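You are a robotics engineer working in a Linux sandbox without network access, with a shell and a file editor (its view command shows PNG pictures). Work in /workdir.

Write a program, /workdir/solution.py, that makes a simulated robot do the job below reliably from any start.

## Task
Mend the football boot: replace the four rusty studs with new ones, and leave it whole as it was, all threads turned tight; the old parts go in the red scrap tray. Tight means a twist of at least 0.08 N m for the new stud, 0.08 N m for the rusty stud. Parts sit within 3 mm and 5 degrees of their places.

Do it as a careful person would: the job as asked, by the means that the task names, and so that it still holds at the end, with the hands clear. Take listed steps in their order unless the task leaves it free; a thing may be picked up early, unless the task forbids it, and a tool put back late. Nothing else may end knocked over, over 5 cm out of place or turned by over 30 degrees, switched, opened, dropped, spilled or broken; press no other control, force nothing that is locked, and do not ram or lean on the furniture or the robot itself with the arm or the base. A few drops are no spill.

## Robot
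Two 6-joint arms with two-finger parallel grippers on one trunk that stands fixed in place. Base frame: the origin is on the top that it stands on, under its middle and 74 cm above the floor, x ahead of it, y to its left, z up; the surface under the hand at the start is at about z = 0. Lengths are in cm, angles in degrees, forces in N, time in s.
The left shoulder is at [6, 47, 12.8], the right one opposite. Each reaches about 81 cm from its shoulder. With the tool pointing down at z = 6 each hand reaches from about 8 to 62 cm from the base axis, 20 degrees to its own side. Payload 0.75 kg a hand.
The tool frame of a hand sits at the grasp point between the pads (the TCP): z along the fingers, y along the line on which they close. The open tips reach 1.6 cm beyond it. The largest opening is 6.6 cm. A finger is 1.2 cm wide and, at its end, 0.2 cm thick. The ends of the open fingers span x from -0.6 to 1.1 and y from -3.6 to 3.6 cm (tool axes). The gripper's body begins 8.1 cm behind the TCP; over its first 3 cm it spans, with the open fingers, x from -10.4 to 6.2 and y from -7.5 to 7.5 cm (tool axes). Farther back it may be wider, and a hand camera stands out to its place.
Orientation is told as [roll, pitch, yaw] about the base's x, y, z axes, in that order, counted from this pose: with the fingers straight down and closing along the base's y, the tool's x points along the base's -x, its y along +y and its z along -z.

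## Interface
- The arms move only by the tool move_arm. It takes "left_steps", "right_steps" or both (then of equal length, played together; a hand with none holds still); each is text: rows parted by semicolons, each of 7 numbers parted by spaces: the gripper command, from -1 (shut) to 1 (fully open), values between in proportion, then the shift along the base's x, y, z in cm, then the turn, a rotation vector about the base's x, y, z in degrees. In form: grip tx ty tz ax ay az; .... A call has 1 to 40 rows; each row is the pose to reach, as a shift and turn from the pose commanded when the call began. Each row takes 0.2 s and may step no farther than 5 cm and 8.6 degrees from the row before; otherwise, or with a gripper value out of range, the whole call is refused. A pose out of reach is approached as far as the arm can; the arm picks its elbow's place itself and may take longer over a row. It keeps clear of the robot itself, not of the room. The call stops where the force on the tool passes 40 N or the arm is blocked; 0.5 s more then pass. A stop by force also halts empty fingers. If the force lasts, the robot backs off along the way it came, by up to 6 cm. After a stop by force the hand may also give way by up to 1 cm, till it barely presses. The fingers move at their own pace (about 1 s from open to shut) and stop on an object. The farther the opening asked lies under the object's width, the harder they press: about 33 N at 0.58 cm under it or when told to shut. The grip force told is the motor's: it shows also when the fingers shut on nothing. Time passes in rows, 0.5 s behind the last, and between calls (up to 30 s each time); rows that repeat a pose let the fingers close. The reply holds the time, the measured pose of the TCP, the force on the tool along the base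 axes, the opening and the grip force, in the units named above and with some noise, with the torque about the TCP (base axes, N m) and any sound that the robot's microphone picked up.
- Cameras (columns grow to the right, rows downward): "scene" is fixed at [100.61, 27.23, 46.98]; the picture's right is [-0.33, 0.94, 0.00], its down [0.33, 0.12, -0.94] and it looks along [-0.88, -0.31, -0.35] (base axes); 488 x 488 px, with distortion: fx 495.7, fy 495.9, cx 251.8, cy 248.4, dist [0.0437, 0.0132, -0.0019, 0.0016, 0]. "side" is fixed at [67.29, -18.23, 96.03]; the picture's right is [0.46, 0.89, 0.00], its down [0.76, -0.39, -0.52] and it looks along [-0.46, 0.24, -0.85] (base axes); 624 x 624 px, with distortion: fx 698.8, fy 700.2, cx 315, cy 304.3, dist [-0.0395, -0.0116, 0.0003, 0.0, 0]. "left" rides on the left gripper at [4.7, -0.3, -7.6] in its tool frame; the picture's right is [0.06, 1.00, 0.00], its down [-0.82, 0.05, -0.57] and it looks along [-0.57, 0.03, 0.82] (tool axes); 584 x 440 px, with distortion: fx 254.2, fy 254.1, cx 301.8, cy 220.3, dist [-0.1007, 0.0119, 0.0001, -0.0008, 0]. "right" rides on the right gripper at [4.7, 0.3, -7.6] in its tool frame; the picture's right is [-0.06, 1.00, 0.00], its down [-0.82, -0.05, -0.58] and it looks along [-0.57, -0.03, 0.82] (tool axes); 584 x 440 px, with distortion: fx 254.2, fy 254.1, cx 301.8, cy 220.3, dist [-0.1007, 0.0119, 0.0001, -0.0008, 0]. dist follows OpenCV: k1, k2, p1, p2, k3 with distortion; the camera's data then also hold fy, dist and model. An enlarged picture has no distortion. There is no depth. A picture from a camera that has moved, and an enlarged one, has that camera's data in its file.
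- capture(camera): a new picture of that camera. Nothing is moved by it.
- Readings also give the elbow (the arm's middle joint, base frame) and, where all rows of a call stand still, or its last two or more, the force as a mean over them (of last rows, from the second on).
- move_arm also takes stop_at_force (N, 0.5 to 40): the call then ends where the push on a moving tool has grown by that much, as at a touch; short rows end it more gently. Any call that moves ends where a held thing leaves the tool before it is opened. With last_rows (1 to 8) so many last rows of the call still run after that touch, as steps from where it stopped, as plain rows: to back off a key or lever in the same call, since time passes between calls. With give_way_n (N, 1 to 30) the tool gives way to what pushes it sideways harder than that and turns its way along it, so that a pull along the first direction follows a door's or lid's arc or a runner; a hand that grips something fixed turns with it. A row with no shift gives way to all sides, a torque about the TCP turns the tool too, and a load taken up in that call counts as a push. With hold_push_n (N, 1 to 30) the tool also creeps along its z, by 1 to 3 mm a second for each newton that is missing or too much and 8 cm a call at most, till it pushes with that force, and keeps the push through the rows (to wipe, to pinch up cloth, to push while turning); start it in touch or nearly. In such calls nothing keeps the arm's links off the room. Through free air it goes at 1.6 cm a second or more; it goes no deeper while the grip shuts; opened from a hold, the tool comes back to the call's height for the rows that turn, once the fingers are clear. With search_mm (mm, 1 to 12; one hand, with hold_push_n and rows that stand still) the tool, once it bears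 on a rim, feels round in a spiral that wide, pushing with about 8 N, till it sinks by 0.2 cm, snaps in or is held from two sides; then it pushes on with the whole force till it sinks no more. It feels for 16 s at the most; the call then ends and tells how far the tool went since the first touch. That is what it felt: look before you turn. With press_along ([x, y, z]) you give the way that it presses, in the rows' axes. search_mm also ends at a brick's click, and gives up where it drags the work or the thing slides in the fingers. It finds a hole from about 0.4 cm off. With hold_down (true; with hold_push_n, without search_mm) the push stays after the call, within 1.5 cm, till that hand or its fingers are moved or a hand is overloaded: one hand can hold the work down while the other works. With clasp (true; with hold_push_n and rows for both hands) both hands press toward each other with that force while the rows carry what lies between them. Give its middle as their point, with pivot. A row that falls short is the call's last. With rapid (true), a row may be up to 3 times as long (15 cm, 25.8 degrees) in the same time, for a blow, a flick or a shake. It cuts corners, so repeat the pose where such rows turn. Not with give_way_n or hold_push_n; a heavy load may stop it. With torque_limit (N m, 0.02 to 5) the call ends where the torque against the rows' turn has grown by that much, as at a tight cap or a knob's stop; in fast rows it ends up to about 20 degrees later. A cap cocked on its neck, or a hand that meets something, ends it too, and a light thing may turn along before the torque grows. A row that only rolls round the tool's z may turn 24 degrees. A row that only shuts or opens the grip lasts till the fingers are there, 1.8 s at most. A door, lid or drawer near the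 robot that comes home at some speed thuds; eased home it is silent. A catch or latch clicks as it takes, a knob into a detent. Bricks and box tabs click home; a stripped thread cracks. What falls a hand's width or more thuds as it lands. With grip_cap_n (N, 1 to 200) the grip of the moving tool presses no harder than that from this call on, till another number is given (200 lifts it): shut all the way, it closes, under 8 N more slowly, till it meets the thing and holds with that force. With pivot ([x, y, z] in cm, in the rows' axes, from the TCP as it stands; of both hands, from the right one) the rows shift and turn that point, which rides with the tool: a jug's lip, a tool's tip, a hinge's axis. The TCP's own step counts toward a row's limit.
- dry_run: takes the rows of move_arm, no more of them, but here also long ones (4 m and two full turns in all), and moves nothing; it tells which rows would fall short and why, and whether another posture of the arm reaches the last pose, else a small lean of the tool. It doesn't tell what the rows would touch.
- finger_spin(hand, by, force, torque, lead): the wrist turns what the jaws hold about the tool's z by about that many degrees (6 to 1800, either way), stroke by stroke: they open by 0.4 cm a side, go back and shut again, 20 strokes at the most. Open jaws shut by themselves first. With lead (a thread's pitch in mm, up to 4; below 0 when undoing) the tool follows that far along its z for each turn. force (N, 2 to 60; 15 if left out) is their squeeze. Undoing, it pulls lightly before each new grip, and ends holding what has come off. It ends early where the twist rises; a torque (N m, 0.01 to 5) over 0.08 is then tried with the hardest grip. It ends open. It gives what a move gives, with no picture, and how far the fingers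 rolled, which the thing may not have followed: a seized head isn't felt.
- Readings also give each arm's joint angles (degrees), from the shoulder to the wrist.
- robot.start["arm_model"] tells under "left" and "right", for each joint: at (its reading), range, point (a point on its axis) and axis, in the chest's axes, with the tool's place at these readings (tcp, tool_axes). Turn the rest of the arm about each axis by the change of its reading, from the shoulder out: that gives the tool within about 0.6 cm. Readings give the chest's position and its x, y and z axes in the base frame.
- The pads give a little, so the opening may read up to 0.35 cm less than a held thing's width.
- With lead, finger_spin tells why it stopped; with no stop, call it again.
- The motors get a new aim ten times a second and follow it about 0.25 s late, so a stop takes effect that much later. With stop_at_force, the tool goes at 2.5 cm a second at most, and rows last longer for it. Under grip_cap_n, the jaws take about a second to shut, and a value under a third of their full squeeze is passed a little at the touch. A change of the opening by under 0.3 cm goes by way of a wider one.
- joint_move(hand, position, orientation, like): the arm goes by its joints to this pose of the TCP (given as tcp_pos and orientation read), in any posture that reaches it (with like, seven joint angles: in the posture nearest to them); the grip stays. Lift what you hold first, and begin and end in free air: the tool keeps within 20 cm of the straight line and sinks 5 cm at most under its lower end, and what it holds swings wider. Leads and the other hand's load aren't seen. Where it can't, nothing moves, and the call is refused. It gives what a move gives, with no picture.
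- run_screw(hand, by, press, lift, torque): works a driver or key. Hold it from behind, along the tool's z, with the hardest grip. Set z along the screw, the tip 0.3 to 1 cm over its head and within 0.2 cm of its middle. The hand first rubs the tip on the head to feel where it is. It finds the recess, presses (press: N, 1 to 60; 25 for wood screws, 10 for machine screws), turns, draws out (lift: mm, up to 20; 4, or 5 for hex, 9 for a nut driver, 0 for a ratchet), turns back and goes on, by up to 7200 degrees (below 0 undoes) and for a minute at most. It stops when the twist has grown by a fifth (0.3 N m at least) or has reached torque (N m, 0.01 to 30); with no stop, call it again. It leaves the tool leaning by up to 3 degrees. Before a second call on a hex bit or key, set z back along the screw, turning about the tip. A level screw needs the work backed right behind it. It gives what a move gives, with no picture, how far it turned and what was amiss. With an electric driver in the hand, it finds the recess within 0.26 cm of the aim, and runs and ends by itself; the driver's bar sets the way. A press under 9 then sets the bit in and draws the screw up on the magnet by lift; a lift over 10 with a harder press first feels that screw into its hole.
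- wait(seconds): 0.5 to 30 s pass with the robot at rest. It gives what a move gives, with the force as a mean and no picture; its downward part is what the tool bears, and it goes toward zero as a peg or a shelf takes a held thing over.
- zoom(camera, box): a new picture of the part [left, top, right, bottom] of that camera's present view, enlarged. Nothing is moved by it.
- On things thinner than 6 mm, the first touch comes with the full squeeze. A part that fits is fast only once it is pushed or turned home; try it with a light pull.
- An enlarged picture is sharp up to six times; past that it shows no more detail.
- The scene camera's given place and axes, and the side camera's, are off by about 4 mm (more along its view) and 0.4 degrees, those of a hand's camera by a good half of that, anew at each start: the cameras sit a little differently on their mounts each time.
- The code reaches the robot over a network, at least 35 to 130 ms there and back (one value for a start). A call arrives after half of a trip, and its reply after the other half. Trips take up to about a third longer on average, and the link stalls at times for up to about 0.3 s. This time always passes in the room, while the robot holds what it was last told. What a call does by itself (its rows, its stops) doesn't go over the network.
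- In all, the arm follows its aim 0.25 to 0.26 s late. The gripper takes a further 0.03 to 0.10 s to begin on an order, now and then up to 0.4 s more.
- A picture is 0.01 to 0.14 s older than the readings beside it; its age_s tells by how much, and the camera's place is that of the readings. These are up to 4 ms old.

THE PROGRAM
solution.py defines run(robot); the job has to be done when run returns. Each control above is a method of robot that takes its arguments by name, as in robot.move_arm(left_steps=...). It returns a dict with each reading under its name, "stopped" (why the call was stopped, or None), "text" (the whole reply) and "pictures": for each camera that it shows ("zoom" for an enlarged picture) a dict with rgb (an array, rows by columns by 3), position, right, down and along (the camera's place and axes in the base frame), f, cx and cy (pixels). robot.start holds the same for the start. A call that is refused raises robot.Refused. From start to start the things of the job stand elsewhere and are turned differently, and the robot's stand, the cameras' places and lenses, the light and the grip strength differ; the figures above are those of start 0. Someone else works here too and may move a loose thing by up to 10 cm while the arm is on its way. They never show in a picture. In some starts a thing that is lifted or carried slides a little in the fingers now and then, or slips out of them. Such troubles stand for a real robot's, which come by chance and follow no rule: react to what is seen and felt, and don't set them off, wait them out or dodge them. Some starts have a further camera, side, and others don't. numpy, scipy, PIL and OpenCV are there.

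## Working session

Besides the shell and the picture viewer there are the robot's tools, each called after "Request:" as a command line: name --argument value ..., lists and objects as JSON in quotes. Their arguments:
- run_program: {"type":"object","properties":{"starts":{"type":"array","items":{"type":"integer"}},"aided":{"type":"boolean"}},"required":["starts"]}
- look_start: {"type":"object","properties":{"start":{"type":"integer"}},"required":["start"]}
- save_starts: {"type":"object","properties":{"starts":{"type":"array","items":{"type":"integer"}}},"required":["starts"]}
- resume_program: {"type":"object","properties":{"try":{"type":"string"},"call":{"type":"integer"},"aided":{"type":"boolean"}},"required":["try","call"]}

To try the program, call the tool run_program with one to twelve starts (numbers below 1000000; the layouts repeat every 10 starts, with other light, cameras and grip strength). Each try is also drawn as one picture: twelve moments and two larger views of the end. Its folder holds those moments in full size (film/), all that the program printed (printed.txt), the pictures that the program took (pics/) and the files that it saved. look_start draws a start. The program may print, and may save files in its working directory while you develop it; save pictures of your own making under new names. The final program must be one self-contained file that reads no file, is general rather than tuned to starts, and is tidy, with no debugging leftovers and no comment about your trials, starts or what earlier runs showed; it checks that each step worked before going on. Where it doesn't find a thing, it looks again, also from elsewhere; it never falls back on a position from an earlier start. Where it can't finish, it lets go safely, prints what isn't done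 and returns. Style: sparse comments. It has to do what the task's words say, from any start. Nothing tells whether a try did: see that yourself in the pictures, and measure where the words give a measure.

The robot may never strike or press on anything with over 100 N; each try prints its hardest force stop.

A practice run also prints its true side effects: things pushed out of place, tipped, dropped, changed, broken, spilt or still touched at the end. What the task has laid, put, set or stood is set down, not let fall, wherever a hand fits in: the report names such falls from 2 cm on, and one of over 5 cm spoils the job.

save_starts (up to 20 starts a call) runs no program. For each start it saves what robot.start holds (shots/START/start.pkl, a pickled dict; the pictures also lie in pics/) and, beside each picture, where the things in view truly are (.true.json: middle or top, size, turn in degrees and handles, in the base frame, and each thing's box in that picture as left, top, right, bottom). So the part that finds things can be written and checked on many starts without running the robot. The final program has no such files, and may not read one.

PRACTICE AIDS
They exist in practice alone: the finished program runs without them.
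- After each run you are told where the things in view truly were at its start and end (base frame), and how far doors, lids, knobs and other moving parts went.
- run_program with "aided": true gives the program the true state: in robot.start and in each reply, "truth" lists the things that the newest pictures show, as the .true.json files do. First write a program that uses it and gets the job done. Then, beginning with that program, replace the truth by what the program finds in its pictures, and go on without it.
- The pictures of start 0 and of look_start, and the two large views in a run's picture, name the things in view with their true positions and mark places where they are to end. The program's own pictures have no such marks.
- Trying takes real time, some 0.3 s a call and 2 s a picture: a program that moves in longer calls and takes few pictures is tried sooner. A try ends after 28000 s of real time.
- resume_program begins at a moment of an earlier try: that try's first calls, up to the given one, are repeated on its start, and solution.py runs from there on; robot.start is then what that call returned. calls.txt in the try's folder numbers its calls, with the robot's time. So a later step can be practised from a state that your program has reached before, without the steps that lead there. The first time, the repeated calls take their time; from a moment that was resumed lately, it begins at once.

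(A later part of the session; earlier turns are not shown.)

View /workdir/v/m.png

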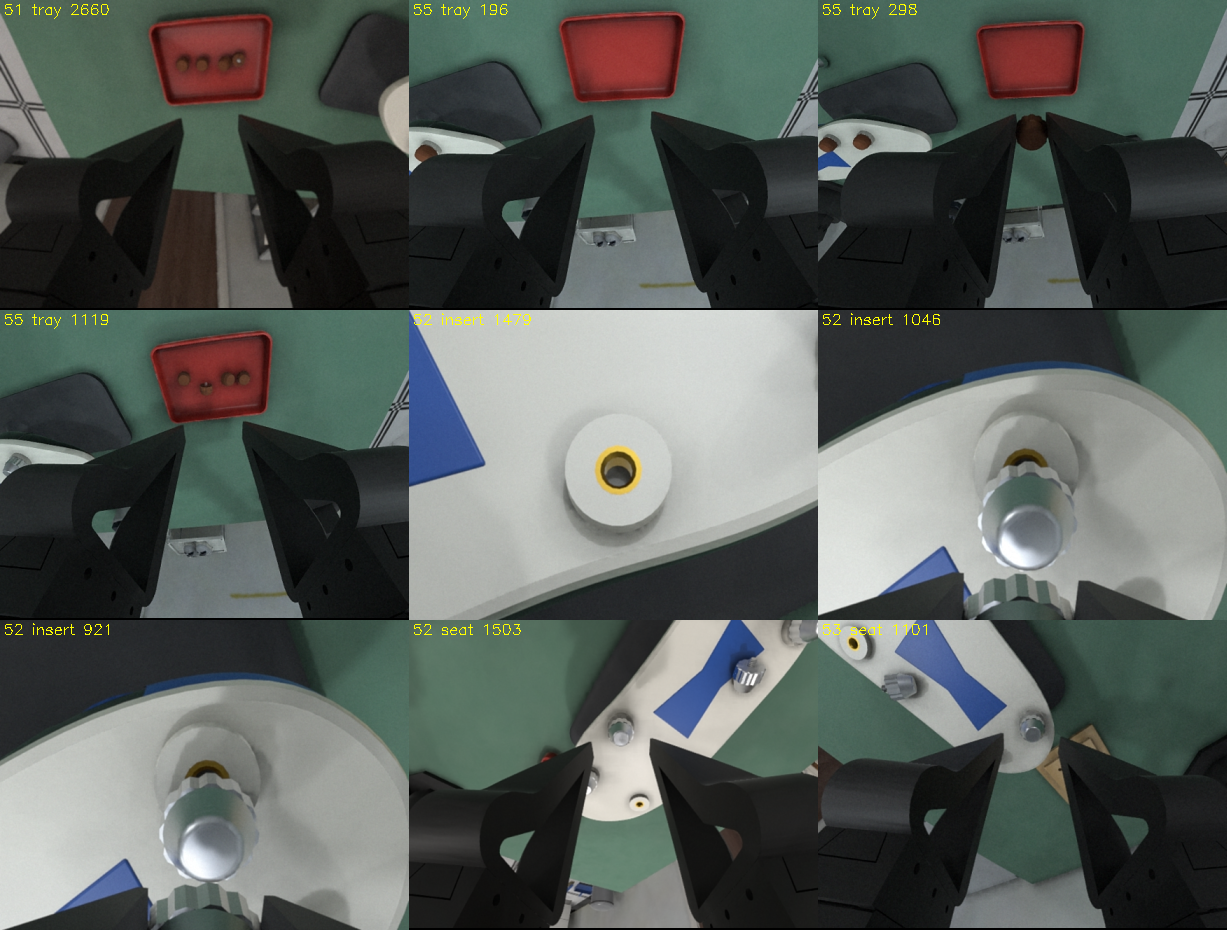

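```bash
cd /workdir && wc -l src/* && cat src/a_geom.py src/b_arm.py
```

```text
  119 src/a_geom.py
  309 src/b_arm.py
  212 src/c_boot.py
  199 src/d_stud.py
  287 src/e_bench.py
  227 src/f_hands.py
  310 src/g_job.py
 1663 total
"""Replaces the rusty studs of a football boot with new ones, using the two hand cameras."""
import collections
import contextlib
import itertools

import cv2
import numpy as np
from scipy import ndimage
from scipy.optimize import least_squares, linear_sum_assignment, minimize
from scipy.spatial.transform import Rotation

UP = np.array([0.0, 0.0, 1.0])
TOOL_DOWN = np.diag([-1.0, 1.0, -1.0])
TIP = 1.6


class Trouble(Exception):
    """A step did not work out."""


class OutOfReach(Trouble):
    """An arm has no posture for a step."""


class Bump(Trouble):
    """A move was stopped by a touch."""


def unit(v):
    v = np.asarray(v, float)
    return v / np.maximum(np.linalg.norm(v, axis=-1, keepdims=True), 1e-9)


def turn(vector):
    return Rotation.from_rotvec(np.array(vector, float), degrees=True).as_matrix()


def turn_vector(R):
    return Rotation.from_matrix(R).as_rotvec(degrees=True)


def about(axis, degrees):
    """Rotation matrices about the base axis 0, 1 or 2."""
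    a = np.radians(degrees)
    i, j = (axis + 1) % 3, (axis + 2) % 3
    R = np.zeros(np.shape(a) + (3, 3))
    R[..., axis, axis] = 1
    R[..., i, i] = R[..., j, j] = np.cos(a)
    R[..., j, i] = np.sin(a)
    R[..., i, j] = -np.sin(a)
    return R


def wrap(degrees):
    return (degrees + 180) % 360 - 180


def bearing(v):
    return np.degrees(np.arctan2(v[..., 1], v[..., 0]))


def grid(*values):
    """All combinations of the values, as one flat array for each of them."""
    return [a.ravel() for a in np.meshgrid(*values, indexing='ij')]


def tool_frame(heading, pitch=0.0):
    """Fingers down with the camera on the side of `heading`, then tipped so that the camera rises."""
    return about(2, heading) @ TOOL_DOWN @ about(1, pitch)


def lean_of(R):
    return np.degrees(np.arccos(np.clip(-R[..., 2, 2], -1, 1)))


class Chain:
    """Kinematics of one arm: waist, shoulder, elbow, forearm roll, wrist pitch, wrist roll."""
    JOINTS = [0, 1, 3, 4, 5, 6]
    UPPER, FORE, HAND = np.array([5.955, 0.0, 30.0]), 30.0, 19.98

    def __init__(self, start, hand):
        model = start['arm_model'][hand]
        self.axes = Rotation.from_matrix(np.array(start['chest axes'], float).T).as_matrix()
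        self.shoulder = np.array(start['chest position'], float) + self.axes @ model['point'][1]
        self.sign = np.array([np.sign(model['axis'][0][2]), 1, 1] * 2)[[0, 1, 2, 0, 1, 0]]
        self.limits = np.array(model['range'], float)[self.JOINTS]

    def links(self, q):
        a = np.asarray(q, float) * self.sign
        upper = self.axes @ about(2, a[..., 0]) @ about(1, a[..., 1])
        fore = upper @ about(1, a[..., 2])
        R = fore @ about(2, a[..., 3]) @ about(1, a[..., 4]) @ about(2, a[..., 5])
        elbow = self.shoulder + upper @ self.UPPER
        wrist = elbow + fore[..., 2] * self.FORE
        return elbow, wrist, wrist + R[..., 2] * self.HAND, R

    def pose(self, q):
        return self.links(q)[2:]

    def jacobian(self, q):
        p, R = self.pose(q + np.vstack([np.zeros(6), 0.01 * np.eye(6)]))
        return np.hstack([p[1:] - p[0], turn_vector(R[1:] @ R[0].T)]).T / 0.01

    def solve(self, p, R):
        """Joint angles for poses; the elbow angle is NaN out of reach."""
        w = (p - R[..., 2] * self.HAND - self.shoulder) @ self.axes
        upper, kink = np.linalg.norm(self.UPPER), np.arctan2(self.UPPER[0], self.UPPER[2])
        c = ((w ** 2).sum(-1) - upper ** 2 - self.FORE ** 2) / (2 * upper * self.FORE)
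        bend = np.arccos(np.clip(c, -1, 1))
        slope = np.arctan2(np.hypot(w[..., 0], w[..., 1]), w[..., 2])
        slope = slope - np.arctan2(self.FORE * np.sin(bend), upper + self.FORE * np.cos(bend))
        a = [np.degrees(x) for x in (np.arctan2(w[..., 1], w[..., 0]), slope - kink, bend + kink)]
        M = np.swapaxes(self.axes @ about(2, a[0]) @ about(1, a[1] + a[2]), -1, -2) @ R
        s = np.where(M[..., 0, 2] < 0, -1, 1)
        a += [np.degrees(x) for x in (np.arctan2(s * M[..., 1, 2], s * M[..., 0, 2]),
                                      s * np.arccos(np.clip(M[..., 2, 2], -1, 1)),
                                      np.arctan2(s * M[..., 2, 1], -s * M[..., 2, 0]))]
        a[2] = np.where(c > 1, np.nan, a[2])
        return np.stack(a, -1) * self.sign


PARK = np.array([12, -10, 75, 0, 115.0])


def block(x, y, z, step=2.4):
    sides = [np.linspace(a, b, int(np.ceil((b - a) / step)) + 1) for a, b in (x, y, z)]
    points = np.array(list(itertools.product(*sides)))
    return points[sum(np.isin(points[:, i], s[[0, -1]]) for i, s in enumerate(sides)) > 0]


BODY = np.vstack([block((-3.8, 4.4), (-7.6, 7.6), (-11.3, -8.1), 3.2), block((5.5, 7.5), (-1, 1), (-9.6, -7.2)),
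                  block((-11.8, -4), (-2.6, 2.6), (-15.5, -10.6), 5.2), block((-3.3, 3.3), (-3.3, 3.3), (-23, -14), 4.5)])


def finger_points(gap):
    points = []
    for d in (0, 0.7, 1.5, 2.4, 3.5, 4.8, 6.2, 8):
        half, thick = 0.6 + 0.4 * d if d < 7 else 2.3, min(0.2 + 0.36 * d, 2.2)
        points += [(x * half, s * (gap / 2 + t), TIP - d) for x in (-1, 0, 1) for s in (-1, 1) for t in (0, thick)]
    return np.array(points)


def box(xy, yaw, half_x, half_y, low, high):
    return np.array([xy[0], xy[1], (low + high) / 2, yaw, half_x, half_y, (high - low) / 2])


def box_distance(points, boxes):
    """Distance of each point to the nearest box; below zero inside."""
    nearest = np.full(points.shape[:-1], np.inf)
    for b in boxes:
        d = np.abs((points - b[:3]) @ about(2, b[3])) - b[4:]
        nearest = np.minimum(nearest, np.linalg.norm(np.maximum(d, 0), axis=-1) + np.minimum(d.max(-1), 0))
    return nearest


class Arm:
    """One arm, with the corrections that turn its readings into true poses."""

    def __init__(self, robot, hand):
        self.robot, self.hand = robot, hand
        self.chain = Chain(robot.start, hand)
        self.errors = np.zeros(15)  # joint offsets, shift of the base, shift and turn of the camera
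        self.gap_asked = 6.6
        self.read(robot.start)
        self.command, self.white, self.load = self.q, None, None
        self.lens = robot.start['pictures'][hand]
        p, R = self.chain.pose(np.array(robot.start['arm_model'][hand]['at'])[Chain.JOINTS])
        position, axes = picture_pose(self.lens)
        self.mount = R.T @ (position - p), R.T @ axes

    def read(self, reply):
        self.reply = reply
        self.gap = reply[self.hand + '_finger_gap']
        R = Rotation.from_euler('xyz', reply[self.hand + '_orientation'], degrees=True).as_matrix()
        q = np.array(reply[self.hand + '_joint angles'], float)[Chain.JOINTS]
        self.q = self.refine(q, reply[self.hand + '_tcp_pos'], R @ TOOL_DOWN, 0.04)
        self.p, self.R = self.pose(self.q)
        self.twist = -self.R[:, 2] @ reply[self.hand + '_torque']
        self.support = reply[self.hand + '_contact_force'][2]

    def correct(self, errors):
        self.errors = errors
        self.p, self.R = self.pose(self.q)

    def refine(self, q, p, R, spread):
        """Sharpens rounded joint angles with a pose that was read with them."""
        p0, R0 = self.chain.pose(q)
        weight = np.repeat([1 / 0.015, 1 / 0.04], 3)
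        A = np.vstack([self.chain.jacobian(q) * weight[:, None], np.eye(6) / spread])
        b = np.r_[np.r_[p - p0, turn_vector(R @ R0.T)] * weight, np.zeros(6)]
        return q + np.linalg.lstsq(A, b, rcond=None)[0]

    def pose(self, q, errors=None):
        errors = self.errors if errors is None else errors
        p, R = self.chain.pose(q + errors[:6])
        return p + errors[6:9], R

    def camera(self, q, errors=None):
        errors = self.errors if errors is None else errors
        p, R = self.pose(q, errors)
        return p + R @ (self.mount[0] + errors[9:12]), R @ turn(errors[12:]) @ self.mount[1]

    def solve(self, p, R):
        return self.chain.solve(p - self.errors[6:9], R) - self.errors[:6]

    def slack(self, q):
        """Degrees left to the joint limits, a stretched elbow or a straight wrist."""
        limits = self.chain.limits
        room = np.minimum(q - limits[:, 0], limits[:, 1] - q).min(-1) - 3
        others = [q[..., 2] - 22, q[..., 4] - 12, 80 - np.abs(q[..., 3])]
        return np.nan_to_num(np.min([room] + others, axis=0), nan=-99)

    def clearance(self, q, boxes, gap=None):
        elbow, wrist, p, R = self.chain.links(q + self.errors[:6])
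        fingers = finger_points(self.gap_asked if gap is None else gap)
        hand = p[..., None, :] + np.vstack([fingers, BODY]) @ np.swapaxes(R, -1, -2)
        fore = wrist[..., None, :] + np.linspace(0, 1, 9)[:, None] * (elbow - wrist)[..., None, :]
        back = elbow - self.chain.UPPER[0] * unit((wrist - self.chain.shoulder) * [1, 1, 0])
        points = np.concatenate([hand, fore, back[..., None, :]], -2) + self.errors[6:9]
        margin = np.repeat([0, 0.6, 4.5, 1], [len(fingers), len(BODY), 9, 1])
        return (np.minimum(box_distance(points, boxes), points[..., 2] + 0.3) - margin).min(-1)

    def lead(self, q):
        """How far a command must lead each joint to carry the arm's weight, and to overcome its friction."""
        elbow, wrist, p, _ = self.chain.links(q)
        out = unit((wrist - self.chain.shoulder) * [1, 1, 0])
        reach = ((elbow + wrist + p) / 3 - self.chain.shoulder) @ out
        weight = [0, -0.036 * reach, -0.013 * ((wrist + p) / 2 - elbow) @ out, 0, -0.01 * (p - wrist) @ out, 0]
        return np.array(weight), np.array([0.18, 0.35 + 0.022 * reach, 0.45, 0.2, 0.25, 0.25])

    def jump(self, q):
        p, R = self.chain.pose(q)
        angles = Rotation.from_matrix(R @ TOOL_DOWN).as_euler('xyz', degrees=True)
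        before = self.q  # DEV
        self.read(self.robot.joint_move(hand=self.hand, position=p.tolist(), orientation=angles.tolist(),
                                        like=np.insert(q, 2, 0).tolist()))
        LOG.append(('send', self.hand, before, q, self.q, self.reply['time_s'], self.reply['stopped'], self.reply[self.hand + '_contact_force']))  # DEV
        self.command = self.q if self.reply['stopped'] else q

    def rows(self, rows, goal, **options):
        text = '; '.join(' '.join(f'{x:.4f}' for x in (self.gap_asked / 3.3 - 1, *row)) for row in rows)
        try:
            self.read(self.robot.move_arm(**{self.hand + '_steps': text}, **options))
        except self.robot.Refused as refusal:
            raise Trouble(f'the {self.hand} arm refuses: {refusal}')
        LOG.append(('rows', self.hand, goal, self.gap_asked, self.q, self.reply['time_s'], self.reply['stopped'], self.gap, self.twist))  # DEV
        self.command = self.q if self.reply['stopped'] else goal
        return self.reply['stopped']

    def follow(self, q):
        """Plays the straight way through the joints as rows, for the robot plans no way that tips a load."""
        count = int(np.abs(q - self.command) @ [2, 2, 1.7, 1, 1, 1] / 8.5) + 1
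        for part in np.array_split(np.linspace(self.command, q, count + 1)[1:], count // 20 + 1):
            (p0, R0), (p, R) = self.chain.pose(self.command), self.chain.pose(part)
            if self.rows(np.hstack([p - p0, turn_vector(R @ R0.T)]), part[-1]):
                return

    def send(self, q):
        q = np.clip(q, self.chain.limits[:, 0] + 1, self.chain.limits[:, 1] - 1)
        try:
            self.jump(q)
        except self.robot.Refused:
            note('       refused', self.hand, self.q.round(0), q.round(0), self.gap)  # DEV
            self.follow(q)
            note('       followed', (self.q - q).round(1))  # DEV
        if self.reply['stopped']:
            note('       BUMP', self.reply['time_s'], self.q, self.p, self.reply['stopped'][:90])  # DEV
            raise Bump(f'the {self.hand} arm {self.reply["stopped"]}')

    def go(self, q):
        weight, friction = self.lead(q)
        self.send(q + weight + np.clip(2 * (q - self.q), -1, 1) * friction * 0.7)

    def exits(self, q, boxes, room):
        """Postures on the way up from this one that are reached without coming nearer to anything."""
        p, R = self.pose(q)
        shifts = np.vstack([np.outer((5, 11, 18), way) for way in (UP, -R[:, 2], unit(UP - R[:, 2]))])
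        raised = self.solve(p + shifts, R)
        raised[:, 5] = q[5] + wrap(raised[:, 5] - q[5])
        raised = np.vstack([q, raised[self.slack(raised) > -2]])
        raised = np.vstack([raised - np.array([0, lift, 0, 0, 0, 0]) for lift in (0, 12, 28)])
        return raised[self.clearance(np.linspace(q, raised, 8), boxes).min(0) >= room]

    def way(self, start, goal, boxes):
        """Postures that lead to the goal, rising at either end as far as that needs it; None if there are none."""
        ends = np.minimum(self.clearance(np.array([start, goal]), boxes) - 0.25, 2)
        swing = np.minimum(np.abs(goal - start)[:5].max() / 10, 2)

        def clear(a, b):
            part = np.linspace(0, 1, int(np.clip(np.abs(a - b).max() / 2, 8, 60)))
            wanted = np.minimum(ends[0] + 6 * part, ends[1] + 6 * (1 - part)).clip(max=max(swing, ends.min()))
            return (self.clearance(a + np.outer(part, b - a), boxes) >= wanted).all()

        if clear(start, goal):
            return [goal]
        ways = itertools.product(self.exits(start, boxes, ends[0]), self.exits(goal, boxes, ends[1]))
        ways = sorted(ways, key=lambda way: np.abs(np.diff([start, *way, goal], axis=0))[:, :5].max(1).sum())
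        return next(([*way, goal] for way in ways[:40] + ways[40::6] if clear(*way)), None)

    def travel(self, goal, boxes):
        way = self.way(self.q, goal, boxes)
        if way is None:
            hub = np.r_[PARK, goal[5]]
            out, back = self.way(self.q, np.r_[PARK, self.q[5]], boxes), self.way(hub, goal, boxes)
            note('       by hub', self.hand, self.q.round(0), goal.round(0), out is None, back is None)  # DEV
            if out is None or back is None:
                raise Trouble(f'no clear way for the {self.hand} arm')
            way = [*out, hub, *back]
        for before, q in zip([self.q, *way], way):
            if np.any(q != before):
                self.go(q)

    def settle(self, goal, across=0.06, height=0.1, angle=1.0, tries=8, push=0.8):
        """Works the tool against the joints' friction until it truly stands in the pose of this posture."""
        p, R = self.pose(goal)
        scale = np.array([across, across, height, angle, angle, 3 * angle])
        last = np.zeros(6)
        for attempt in range(tries + 1):
            error = np.r_[p - self.p, turn_vector(R @ self.R.T)] / scale
            LOG.append(('settle', attempt, error * scale))  # DEV
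            if attempt == tries or max(np.hypot(*error[:2]), abs(error[2]), np.linalg.norm(error[3:])) < 1:
                return np.linalg.norm(p - self.p)
            A = np.vstack([self.chain.jacobian(self.q + self.errors[:6]) / scale[:, None],
                           np.diag([0.3, 1.0, 0.5, 0.5, 0.3, 0.1])])
            step = np.linalg.lstsq(A, np.r_[error, np.zeros(6)], rcond=None)[0]
            push = np.where(step * last > 0.6 * last ** 2, push + 0.15, np.where(step * last < 0, 0.7, push))
            share = np.clip(step / [0.06, 0.12, 0.12, 0.15, 0.12, 0.6], -1, 1)
            weight, friction = self.lead(self.q)
            self.send(self.q + weight + step + share * friction * np.minimum(push, 1.5))
            last = step

    def creep(self, step, limit, force):
        """Feels its way up or down; whether it was held back with this force before going `limit` far."""
        start, R, stalls = self.p, self.R, 0
        while abs(self.p[2] - start[2]) < limit:
            z = self.p[2]
            try:
                self.settle(self.solve(np.r_[start[:2], z + step * (1 + 0.6 * stalls)], R), tries=1, push=1.0)
            except Bump:
                return True
            stalls = stalls + 1 if (self.p[2] - z) / step < 0.25 else 0
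            if stalls > 4 or (stalls and -self.support * np.sign(step) > force):
                return True
        return False

    def rest(self):
        """Centres the command in the friction, so that the arm does not creep."""
        self.go(self.q)

    def roll(self, angle, step=23.8, **options):
        """Turns the tool about its own axis, clockwise as seen from behind; returns why it stopped, if it did."""
        axis = self.chain.pose(self.command)[1][:, 2]
        turns = np.linspace(0, angle, int(abs(angle) / step) + 2)[1:]
        goal = self.command + np.r_[np.zeros(5), angle * self.chain.sign[5]]
        return self.rows(np.outer(turns, np.r_[0, 0, 0, axis]), goal, **options)

    def grip(self, gap):
        if gap != self.gap_asked:
            self.gap_asked = gap
            self.roll(0)

    def look(self, point=None, radius=None):
        """A picture from the hand's camera, enlarged round a point if one is given."""
        if point is None:
            reply = self.robot.capture(camera=self.hand)
            picture = reply['pictures'][self.hand]
        else:
            whole = View(self.lens, self, self.q)
            size = np.array([whole.width, whole.height])
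            half = np.clip(radius * whole.f[0] / np.linalg.norm(point - whole.p), 37, 200) * size / size[1]
            centre = np.clip(whole.project(point), half + 1, size - half - 1)
            frame = np.r_[centre - half, centre + half].round().astype(int).tolist()
            reply = self.robot.zoom(camera=self.hand, box=frame)
            picture = reply['pictures']['zoom']
        TRUTH[:] = reply.get('truth', [])  # DEV
        position, axes = picture_pose(picture)
        R = axes @ self.mount[1].T
        q = self.refine(self.q, position - R @ self.mount[0], R, 0.1)
        keep(self, picture, q)  # DEV
        return View(picture, self, q)


def picture_pose(picture):
    axes = np.array([picture['right'], picture['down'], picture['along']], float).T
    return np.array(picture['position'], float), Rotation.from_matrix(axes).as_matrix()


class View:
    """A hand camera's picture and the posture in which it was taken."""

    def __init__(self, picture, arm, q):
        self.arm, self.q, self.gap = arm, q, arm.gap
        self.rgb = picture['rgb']
        self.height, self.width = self.rgb.shape[:2]
        self.f = np.array([picture['f'], picture.get('fy', picture['f'])], float)
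        self.centre = np.array([picture['cx'], picture['cy']], float)
        self.dist = np.array(picture.get('dist', np.zeros(5)), float)
        self.place()

    def place(self, errors=None):
        self.p, self.R = self.arm.camera(self.q, errors)

    def distort(self, xy):
        k1, k2, p1, p2, k3 = self.dist
        x, y = xy[..., 0], xy[..., 1]
        r2 = np.minimum(x * x + y * y, 3.5)
        g = 1 + r2 * (k1 + r2 * (k2 + r2 * k3))
        return np.stack([x * g + 2 * p1 * x * y + p2 * (r2 + 2 * x * x),
                         y * g + p1 * (r2 + 2 * y * y) + 2 * p2 * x * y], -1)

    def project(self, points):
        d = (points - self.p) @ self.R
        return self.distort(d[..., :2] / np.maximum(d[..., 2:], 1e-2)) * self.f + self.centre

    def inside(self, uv, border=0):
        return ((uv >= border) & (uv < np.array([self.width, self.height]) - 1 - border)).all(-1)

    def rays(self, uv):
        """Directions of pixels, in the camera's axes."""
        seen = (np.asarray(uv, float) - self.centre) / self.f
        xy = seen.copy()
        for _ in range(12):
            xy += seen - self.distort(xy)
        return np.concatenate([xy, np.ones_like(xy[..., :1])], -1)

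    def on_level(self, uv, z):
        d = self.rays(uv) @ self.R.T
        return self.p + d * (z - self.p[2]) / np.minimum(d[..., 2:], -1e-3)
```

```bash
cd /workdir && cat src/c_boot.py src/d_stud.py
```

```text
# The boot in its own frame, heel towards +y.
SOLE_Z, SEAT_Z = 14.03, 14.5
INLAY = np.array([(-1.79, 0.31), (1.99, 0.31), (1.09, 4.62), (1.69, 8.3), (-1.58, 8.3), (-0.89, 4.61)])
SEATS = np.array([(-2.25, 10.5), (2.35, 10.5), (-3.2, -1.9), (3.5, -1.9), (-3.0, -7.5), (2.9, -7.5)])
SOLE = np.array([(0, -14.2), (3, -12), (4.7, -7.5), (5, -3), (3.8, 5), (3.8, 10.5), (2.5, 13.3), (0, 14.2),
                 (-2.5, 13.3), (-3.8, 10.5), (-3.6, 5), (-4.8, -3), (-4.7, -7.5), (-3, -12)])
# Stud outlines as (radius, height over the middle of the collar).
NEW_SHAPE = np.array([(0, -0.9), (0.23, -0.9), (0.23, -0.4), (0.86, -0.4), (0.86, 0.4), (0.8, 0.4), (0.55, 1.18),
                      (0.43, 1.3), (0, 1.3)])
RUSTY_SHAPE = np.array([(0, -0.9), (0.23, -0.9), (0.23, -0.4), (0.86, -0.4), (0.86, 0.4), (0.8, 0.4), (0.7, 0.78),
                        (0.58, 0.88), (0, 0.88)])
RING = 0.46


def circle(n):
    a = np.linspace(0, 2 * np.pi, n, endpoint=False)
    return np.c_[np.cos(a), np.sin(a), np.zeros(n)]


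def sample(image, uv):
    flat = np.clip(uv, -9, 9999).reshape(-1, 2).astype(np.float32)
    grid = np.resize(flat, (-(-len(flat) // 1024), 1024, 2))
    values = cv2.remap(image, grid, None, cv2.INTER_LINEAR)
    return values.reshape((-1,) + image.shape[2:])[:len(flat)].reshape(uv.shape[:-1] + image.shape[2:])


def unhidden(view):
    """1 for the pixels that the fingers, or a stud between them, do not cover."""
    p, R = view.arm.pose(view.q)
    points = finger_points(view.gap)
    parts = [points[(points[:, 1] * side > 0) & (points[:, 2] < near) & (points[:, 2] > far)]
             for side in (-1, 1) for near, far in ((2, -3.5), (-3, -9))]
    if view.gap < 2.2:
        parts.append(block((-1.1, 1.1), (-1, 1), (0, 2)))
    mask = np.zeros((view.height, view.width), np.uint8)
    for part in parts:
        cv2.fillConvexPoly(mask, cv2.convexHull(view.project(p + part @ R.T).clip(-2e4, 2e4).astype(np.int32)), 1)
    return (cv2.distanceTransform(1 - mask, cv2.DIST_L2, 3) > 0.025 * view.f[0]).astype(np.float32)


def top_view(view, image, z, corner, size, step):
    """The picture as it lies on a level plane; rows run along x, columns along y."""
    x, y = np.meshgrid(*[corner[i] + step * np.arange(int(size[i] / step)) for i in (0, 1)], indexing='ij')
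    points = np.stack([x, y, np.full_like(x, z)], -1)
    rays = unit(points - view.p)
    seen = (rays @ view.R[:, 2] > 0.5) & (rays[..., 2] < -0.35)
    return sample(image, view.project(points)) * seen.reshape(seen.shape + (1,) * (image.ndim - 2))


def place_points(pose, points):
    """Points of the boot in the base frame; a pose is x, y, z and a turn about the middle of the sole."""
    middle = SOLE_Z * UP
    return (points - middle) @ turn(pose[3:]).T + middle + pose[:3]


def spot_boot(view, yaws):
    """Rough pose of the boot from its blue inlay and pale sole, or None."""
    rgb = cv2.GaussianBlur(view.rgb.astype(np.float32), (0, 0), 1)
    r, g, b = np.moveaxis(rgb, -1, 0)
    blue = (b > 1.35 * r) & (b > 1.2 * g) & (b > 50)
    pale = (rgb.min(-1) > 0.72 * rgb.max(-1)) & (g > 0.55 * np.percentile(g, 99))
    maps = np.dstack([blue, pale, ~blue & ~pale]).astype(np.float32) * unhidden(view)[..., None]
    step, corner, half = 0.3, np.array([-10.0, -45.0]), 57
    top = top_view(view, maps, SOLE_Z, corner, (90, 90), step)
    best = 0, None
    for yaw in yaws:
        sole, inlay = [cv2.fillPoly(np.zeros((2 * half + 1,) * 2, np.float32), [np.int32(
            16 * ((outline @ about(2, yaw)[:2, :2].T)[:, ::-1] / step + half))], 1, shift=4) for outline in (SOLE, INLAY)]
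        rim = cv2.dilate(sole, np.ones((9, 9))) - sole
        pattern = np.dstack([8 * inlay - 2 * sole, 0.4 * sole - 3 * inlay - 0.6 * rim, 0.3 * rim - 0.4 * sole - 3 * inlay])
        _, score, _, (column, row) = cv2.minMaxLoc(cv2.matchTemplate(top, pattern.astype(np.float32), cv2.TM_CCORR))
        blue_area = (top[row:, column:][:2 * half + 1, :2 * half + 1, 0] * inlay).sum() * step ** 2
        if score > best[0] and blue_area > 4:
            best = score, np.r_[corner + step * (np.array([row, column]) + half), 0, 0, 0, yaw]
    return best[1]


def edge_points(outline, count):
    """So many points on each side of an outline on the sole, and the side's direction at each."""
    corners = np.c_[outline, np.full(len(outline), SOLE_Z)]
    sides = np.roll(corners, -1, 0) - corners
    return (corners + np.linspace(0.12, 0.88, count)[:, None, None] * sides).reshape(-1, 3), np.tile(sides, (count, 1))


def outline_marks(view, pose, states):
    """Edge points of the inlay, the rusty studs and the empty sockets: place, outward direction, colour channel."""
    points, tangents = ([part] for part in edge_points(INLAY, 7))
    kinds = [0] * len(points[0])
    ring = circle(12)
    for seat, state in zip(SEATS, states):
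        if state == 'empty':
            points.append(np.r_[seat, SEAT_Z] + RING * ring)
            tangents.append(np.cross(UP, ring))
            kinds += [2] * 12
    points, tangents = np.vstack(points), np.vstack(tangents)
    along = unit(view.project(place_points(pose, points + 0.01 * tangents)) - view.project(place_points(pose, points)))
    normals = along[:, ::-1] * [-1, 1]
    hull = np.vstack([radius * circle(48) + (height + 0.4) * UP for radius, height in RUSTY_SHAPE[[3, 4, 6, 7]]])
    for seat, state in zip(SEATS, states):
        if state == 'rusty':
            solid = np.r_[seat, SEAT_Z] + hull
            outermost = (view.project(place_points(pose, solid)) @ ring[:, :2].T).argmax(0)
            points, normals = np.vstack([points, solid[outermost]]), np.vstack([normals, ring[:, :2]])
            kinds += [1] * 12
    return points, normals, np.array(kinds)


def find_edges(view, channels, free, pose, states, reach):
    """Where those edges lie in the picture, within `reach` pixels of where they are expected."""
    points, normals, kinds = outline_marks(view, pose, states)
    world = place_points(pose, points)
    offsets = np.arange(-reach - 2.5, reach + 2.6, 0.5)
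    uv = view.project(world)[:, None] + offsets[:, None] * normals[:, None]
    profile = sample(channels, uv)[np.arange(len(kinds)), :, kinds]
    drop = ndimage.correlate1d(profile, np.array([1, 2, 3, 2, 0, -2, -3, -2, -1]) / 8)[:, 4:-4]
    k = drop.argmax(1).clip(1, drop.shape[1] - 2)
    a, b, c = [drop[np.arange(len(k)), k + i] for i in (-1, 0, 1)]
    shift = offsets[k + 4] + 0.25 * (c - a) / np.maximum(2 * b - a - c, 1e-6)
    found = view.project(world) + shift[:, None] * normals
    visible = (sample(free, found) > 0.99) & view.inside(found, 5) & (unit(world - view.p) @ view.R[:, 2] > 0.55)
    good = visible & (b >= np.maximum(a, c)) & (b > np.array([0.1, 0.035, 0.1])[kinds])
    return points[good], normals[good], found[good], kinds[good], good.sum() / max(visible.sum(), 1)


def edge_errors(view, pose):
    points, normals, found, kinds, _ = view.edges
    miss = ((view.project(place_points(pose, points)) - found) * normals).sum(1) - 0.4 * (kinds < 2)
    return miss / np.array([0.3, 0.6, 0.3])[kinds]


def fit_view(view, guess, states):
    """Fits the boot to one picture and keeps the edges found in the view; False if it does not match."""
    rgb = view.rgb.astype(np.float32)
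    uv = view.project(place_points(guess, np.c_[block((-2.5, 2.5), (-11, 12), (0, 0), 1)[:, :2], np.full(144, SOLE_Z)]))
    colours = sample(rgb * unhidden(view)[..., None], uv)
    colours = colours[colours.min(1) >= 0.7 * colours.min(1).max()]
    view.white = np.maximum(np.median(colours, 0), 1)
    r, g, b = np.moveaxis(rgb / view.white, -1, 0)
    channels = np.dstack([b - r, r - np.maximum(g, b), -b]).astype(np.float32)
    free, pose = unhidden(view), guess
    for reach in (10, 6, 3, 2):
        view.edges = find_edges(view, channels, free, pose, states, reach)
        pose = least_squares(lambda x: np.r_[edge_errors(view, x) / reach, (x - guess) / [1, 1, 0.5, 2, 2, 3]],
                             pose, loss='cauchy', max_nfev=12).x
    view.boot = pose
    close = np.abs(edge_errors(view, pose)) < 3
    return close.sum() >= 22 and close.mean() * view.edges[4] > 0.65


def seat_states(views, pose):
    """'rusty', 'new' or 'empty' for each seat, by the colours seen at its middle."""
    votes = np.zeros((len(SEATS), 3))
    for view in views:
        rgb = view.rgb.astype(np.float32) / view.white
        free = unhidden(view)
        for i, seat in enumerate(SEATS):
            top, ring = [view.project(place_points(pose, np.r_[seat, z] + 0.38 * circle(12))) for z in (15.2, SEAT_Z)]
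            if sample(free, np.vstack([top, ring])).min() > 0.99:
                r, g, b = np.median(sample(rgb, top), 0)
                rusty = r > 1.35 * g
                r, g, b = np.median(sample(rgb, ring), 0)
                votes[i, 0 if rusty else 2 if g > 1.3 * b and r > g else 1] += 1
    return [('rusty', 'new', 'empty')[v.argmax()] if v.any() else None for v in votes]


def spot_socket(view, near):
    """The middle of the brass socket near a point, or None."""
    step, reach, n = 0.025, 2.4, 36
    blue = top_view(view, view.rgb[..., 2].astype(np.float32), near[2], near[:2] - reach, (2 * reach,) * 2, step)
    dark = np.clip(1.7 - 2 * blue / max(np.percentile(blue, 80), 1), 0, 1)
    radius = np.hypot(*np.mgrid[-n:n + 1, -n:n + 1]) * step
    disc, rim = radius < RING, (radius > RING) & (radius < 1.7 * RING)
    pattern = disc / disc.sum() - rim / rim.sum()
    score = cv2.matchTemplate(dark.astype(np.float32), pattern.astype(np.float32), cv2.TM_CCORR)
    _, best, _, (column, row) = cv2.minMaxLoc(score)
    LOG.append(('socket', best))  # DEV
    return near + np.r_[(np.array([row, column]) + n) * step - reach, 0] if best > 0.6 else None


def calibrate(arm, views):
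    """Finds the arm's joint offsets and camera mount from pictures of the boot; returns its pose and the misfit."""
    spread = np.r_[4, 1.5, 1.5, 4, 4, 4, 0.4, 0.4, 0.3, 0.25, 0.25, 0.25, 0.3, 0.3, 0.3]

    def boot(x):
        return np.r_[x[15:17], 0, 0, 0, x[17]]

    def errors(x):
        for view in views:
            view.place(x[:15])
        drift = (arm.pose(postures, x[:15])[0] - arm.chain.pose(postures)[0]).mean(0)
        return np.concatenate([edge_errors(view, boot(x)) / 3 for view in views] + [x[:15] / spread, drift[:2] / 0.4])

    postures = np.array([view.q for view in views])
    x = np.r_[arm.errors, np.median([view.boot[[0, 1, 5]] for view in views], 0)]
    for loss in ('linear', 'soft_l1'):
        x = least_squares(errors, x, loss=loss, f_scale=2, x_scale='jac', max_nfev=25).x
    errors(x)
    arm.correct(x[:15])
    return boot(x), np.array([np.median(np.abs(edge_errors(view, boot(x)))) for view in views])


def shows(view, points, free=None):
    """Which points a picture shows past the fingers."""
    free = unhidden(view) if free is None else free
    return (sample(free, view.project(points)) > 0.99) & (unit(points - view.p) @ view.R[:, 2] > 0.57)


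def would_show(arm, postures, points):
    free = unhidden(View(arm.lens, arm, arm.q))
    return np.array([shows(View(arm.lens, arm, q), points, free) for q in postures]).reshape(-1, len(points))


def surface(shape, step=0.11):
    """Points, normals and areas that cover a stud."""
    points, normals, areas = [], [], []
    for a, b in zip(shape, shape[1:]):
        length = np.linalg.norm(b - a)
        rings = max(1, round(length / step))
        for t in (np.arange(rings) + 0.5) / rings:
            radius, height = a + t * (b - a)
            ring = circle(max(6, int(5 * radius / step)))
            points.append(radius * ring + height * UP)
            normals.append(((b - a)[1] * ring - (b - a)[0] * UP) / length)
            areas.append(np.full(len(ring), 2 * np.pi * radius * length / rings / len(ring)))
    return np.vstack(points), np.vstack(normals), np.concatenate(areas)


SURFACES = {'new': surface(NEW_SHAPE), 'rusty': surface(RUSTY_SHAPE)}
BOARD, TRAY = np.array([6, 8.5]), np.array([5.5, 7.5])
RESTING_TILTS = {'new': (0, 33, 90, 111, 180), 'rusty': (0, 90, 180)}


def axis_of(tilt, heading):
    return about(2, heading) @ about(1, tilt) @ UP


class Stud:
    """A loose stud: the middle of its collar and its axis from pin to tip."""

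    def __init__(self, kind, centre, axis=UP, match=0.0):
        self.kind, self.centre, self.axis, self.match = kind, np.array(centre, float), np.array(axis, float), match
        self.promise, self.seen_by = 2.0, None

    @property
    def tilt(self):
        return round(np.degrees(np.arccos(np.clip(self.axis[2], -1, 1))))


def likeness(view, kind, blur=1.0):
    """From 0 to 1, how much each pixel looks like bare steel, rust, the board's wood or the red tray."""
    r, g, b = np.moveaxis(cv2.GaussianBlur(view.rgb.astype(np.float32), (0, 0), blur) / view.arm.white + 0.01, -1, 0)
    if kind == 'rusty':
        tests = (r / g - 1.4) / 0.2, (g / b - 1.08) / 0.12, (r - g) / 0.03
    elif kind == 'board':
        tests = (r / g - 0.95) / 0.15, (1.6 - r / g) / 0.1, (g / b - 1.15) / 0.1, (g - 0.1) / 0.05
    elif kind == 'tray':
        tests = (r / g - 1.3) / 0.3, (r - g) / 0.05
    else:
        green = g > 1.09 * np.maximum(r, b)
        mat = [np.median(c[green]) if green.mean() > 0.05 else v for c, v in ((r / g, 0.7), (g, 0.5))]
        grey = np.minimum(r, b) / np.maximum(np.maximum(r, g), b / 1.1)
        tests = (grey - mat[0] - 0.04) / (0.91 - mat[0]), (g / mat[1] - 0.58) / 0.17
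    return np.prod(np.clip(tests, 0, 1), 0).astype(np.float32)


def appearance(view, kind, centre, axis):
    """Where the stud's visible facets lie in a picture, how large they are, and how well they show."""
    points, normals, areas = SURFACES[kind]
    side = unit(np.cross(axis, [0.31, 0.47, 0.83]) + 1e-9)
    R = np.column_stack([side, np.cross(axis, side), axis])
    eye = (view.p - centre) @ R
    sight = points - eye
    distance = np.linalg.norm(sight, axis=1)
    facing = -(sight * normals).sum(1) / distance
    through = points + sight * ((-0.4 - points[:, 2]) / sight[:, 2])[:, None]
    behind_collar = (points[:, 2] < -0.41) & (eye[2] > -0.4) & (np.hypot(*through[:, :2].T) < 0.88)
    keep = (facing > 0) & ~behind_collar
    visible = 1.0 * (points[keep, 2] > -0.41)
    if kind == 'new':
        # Polished steel looks grey only where it mirrors the room; elsewhere it mirrors the mat.
        mirrored = (sight / distance[:, None] + 2 * facing[:, None] * normals)[keep] @ R[2]
        visible = 1 / (1 + np.exp(-mirrored / 0.13))
    size = (areas * facing / distance ** 2)[keep] * (eye @ eye)
    world = centre + points[keep] @ R.T
    return world, size * np.linalg.norm(view.p - view.focus) ** 2 / (eye @ eye), visible


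def stud_score(views, kind, centre, axis):
    """How much of the pictures a stud in this pose explains, and the most that it could."""
    score = most = 0
    for view in views:
        world, size, visible = appearance(view, kind, centre, axis)
        seen, free = sample(view.evidence, view.project(world)).T
        score += (size * free * visible * (2 * seen - visible)).sum()
        most += (size * free * visible ** 2).sum()
    return score / len(views), most / len(views)


def gather_evidence(views, kind, near):
    for view in views:
        view.focus = near
        blur = 0.04 * view.f[0] / np.linalg.norm(near - view.p)
        view.evidence = np.dstack([cv2.GaussianBlur(likeness(view, kind), (0, 0), blur), unhidden(view)])


def best_pose(views, kind, pose, start, scale):
    """Maximises the score over the parameters of `pose`, which gives centre, axis and a penalty."""
    def cost(x):
        centre, axis, penalty = pose(x)
        return penalty - stud_score(views, kind, centre, axis)[0]

    simplex = np.vstack([start, start + np.diag(scale)])
    result = minimize(cost, start, method='Nelder-Mead', options=dict(initial_simplex=simplex, xatol=0.01, fatol=1e-3))
    centre, axis, _ = pose(result.x)
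    score, most = stud_score(views, kind, centre, axis)
    return -result.fun, Stud(kind, centre, axis, score / max(most, 0.5))


def fit_stud(views, kind, near):
    """The pose of the stud lying near a point, from enlarged pictures taken from different sides."""
    gather_evidence(views, kind, near)
    step, half = 0.1, 2.2
    blobs = np.array([np.mean([cv2.GaussianBlur(top_view(
        view, np.prod(view.evidence, -1), z, near[:2] - half, (2 * half,) * 2, step), (0, 0), 4) ** 0.5 for view in views], 0)
        for z in near[2] + np.arange(-0.5, 2.6, 0.25)])
    level, row, column = np.unravel_index(blobs.argmax(), blobs.shape)
    blob = near + [row * step - half, column * step - half, level * 0.25 - 0.5]
    guesses = []
    for tilt, heading in [(t, h) for t in RESTING_TILTS[kind] for h in range(0, 360 if t % 180 else 1, 20)]:
        axis = axis_of(tilt, heading)
        parts = [appearance(view, kind, blob, axis) for view in views]
        centre = 2 * blob - np.mean([(size * visible) @ world / (size * visible).sum() for world, size, visible in parts], 0)
        guesses.append((stud_score(views, kind, centre, axis)[0], tilt, heading, centre))
    fits = []
    for tilt in RESTING_TILTS[kind]:
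        ranked = sorted((g for g in guesses if g[1] == tilt), key=lambda g: -g[0])
        opposite = [g for g in ranked if abs(wrap(g[2] - ranked[0][2])) > 100][:1]
        for _, _, heading, centre in ranked[:1] + opposite:
            fits.append(best_pose(views, kind, lambda x: (x[:3], axis_of(tilt, 100 * x[3]), 0),
                                  np.r_[centre, heading / 100], [0.15, 0.15, 0.3, 0.1]))
    fits.sort(key=lambda fit: -fit[0])
    LOG.append(('fit', [(round(float(s), 2), round(f.tilt)) for s, f in fits[:4]]))  # DEV
    return fits[0][1]


def stands_out(views, stud):
    """Whether the fit is to a thing of a stud's size rather than to a wide patch of its colour."""
    beside = [stud_score(views, stud.kind, stud.centre + 1.8 * way, stud.axis)[0] for way in circle(8)]
    return np.sort(beside)[4] < 0


def refit_stud(view, stud):
    """The stud's pose as one more picture shows it."""
    gather_evidence([view], stud.kind, stud.centre)
    return best_pose([view], stud.kind, lambda x: (stud.centre + np.r_[x, 0], stud.axis, 0.3 * x @ x),
                     np.zeros(2), [0.15] * 2)[1]


def spot_studs(view, kind):
    """Points on the table where a picture shows a spot of a stud's colour and size."""
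    evidence = likeness(view, kind, 0.7) * unhidden(view)
    spots = (evidence > 0.45).astype(np.uint8)
    if kind == 'rusty':
        spots = cv2.morphologyEx(cv2.morphologyEx(spots, cv2.MORPH_CLOSE, np.ones((7, 7))), cv2.MORPH_OPEN, np.ones((4, 4)))
    _, _, stats, middles = cv2.connectedComponentsWithStats(spots)
    points = view.on_level(middles[1:], 1.3)
    scale = view.f[0] / ((points - view.p) @ view.R[:, 2])
    area, size = stats[1:, 4] / scale ** 2, stats[1:, 2:4].max(1) / scale
    return points[(area > (1 if kind == 'rusty' else 0.2)) & (size < 3.8) & (size ** 2 < 7 * area)]


def fit_rectangle(views, kind, z, half, near=None):
    """Middle and yaw of the board or the tray, and the share of it that is seen."""
    maps = [np.dstack([likeness(view, kind) - 0.5, np.ones_like(view.rgb[..., 0])]).astype(np.float32)
            * unhidden(view)[..., None] for view in views]
    wide = [(0.6, 72, np.arange(-90, 90, 6)), (0.15, 13.5, np.arange(-6, 6.1, 1.5))]
    found, searches = (np.array([32, 0, 0]), wide) if near is None else (near, [(0.3, 15, np.arange(-12, 13, 4))])
    for step, reach, yaws in searches:
        votes, seen = np.moveaxis(sum(top_view(view, image, z, found[:2] - reach, (2 * reach,) * 2, step)
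                                      for view, image in zip(views, maps)), -1, 0)
        votes = (votes / np.maximum(seen, 1)).astype(np.float32)
        n = int(12 / step)
        cells = np.stack(np.meshgrid(*[np.arange(-n, n + 1) * step] * 2, indexing='ij'), -1)
        fits = []
        for yaw in found[2] + yaws:
            outside = (np.abs(cells @ about(2, yaw)[:2, :2]) - half).max(-1)
            pattern = np.clip(-outside / step, -1, 1) * (outside < 1.5)
            inside = cv2.matchTemplate(np.maximum(votes, 0), (outside < 0).astype(np.float32), cv2.TM_CCORR)
            score = cv2.matchTemplate(votes, pattern.astype(np.float32), cv2.TM_CCORR) + 0.5 * inside
            _, best, _, (column, row) = cv2.minMaxLoc(score)
            fits.append((best, 2 * inside[row, column] * step ** 2, (row + n) * step, (column + n) * step, yaw))
        _, area, x, y, yaw = max(fits)
        found = np.array([found[0] - reach + x, found[1] - reach + y, yaw])
    return found, area / (4 * half.prod())


def count_scrap(view, tray):
    """How many rusty studs a picture from above shows in the tray."""
    step, reach = 0.1, 10
    maps = np.dstack([cv2.GaussianBlur(view.rgb.astype(np.float32), (0, 0), 1) / view.arm.white, unhidden(view)])
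    r, g, _, free = np.moveaxis(top_view(view, maps, 1.5, tray[:2] - reach, (2 * reach,) * 2, step), -1, 0)
    cells = np.stack(np.meshgrid(*[np.arange(len(r)) * step - reach] * 2, indexing='ij'), -1)
    floor = (np.abs(cells @ about(2, tray[2])[:2, :2]) < TRAY - 0.5).all(-1) & (free > 0.99)
    redness = (r + 0.01) / (g + 0.01)
    brown = floor & (redness > 1.2) & (redness < 0.5 + 0.55 * np.percentile(redness[floor], 60)) if floor.any() else floor
    brown = cv2.morphologyEx(brown.astype(np.uint8), cv2.MORPH_OPEN, cv2.getStructuringElement(cv2.MORPH_ELLIPSE, (11, 11)))
    areas = cv2.connectedComponentsWithStats(brown)[2][1:, 4] * step ** 2
    LOG.append(('scrap', areas, floor.sum() * step ** 2))  # DEV
    return int(np.maximum(np.round(areas / 3), 1).sum())
```

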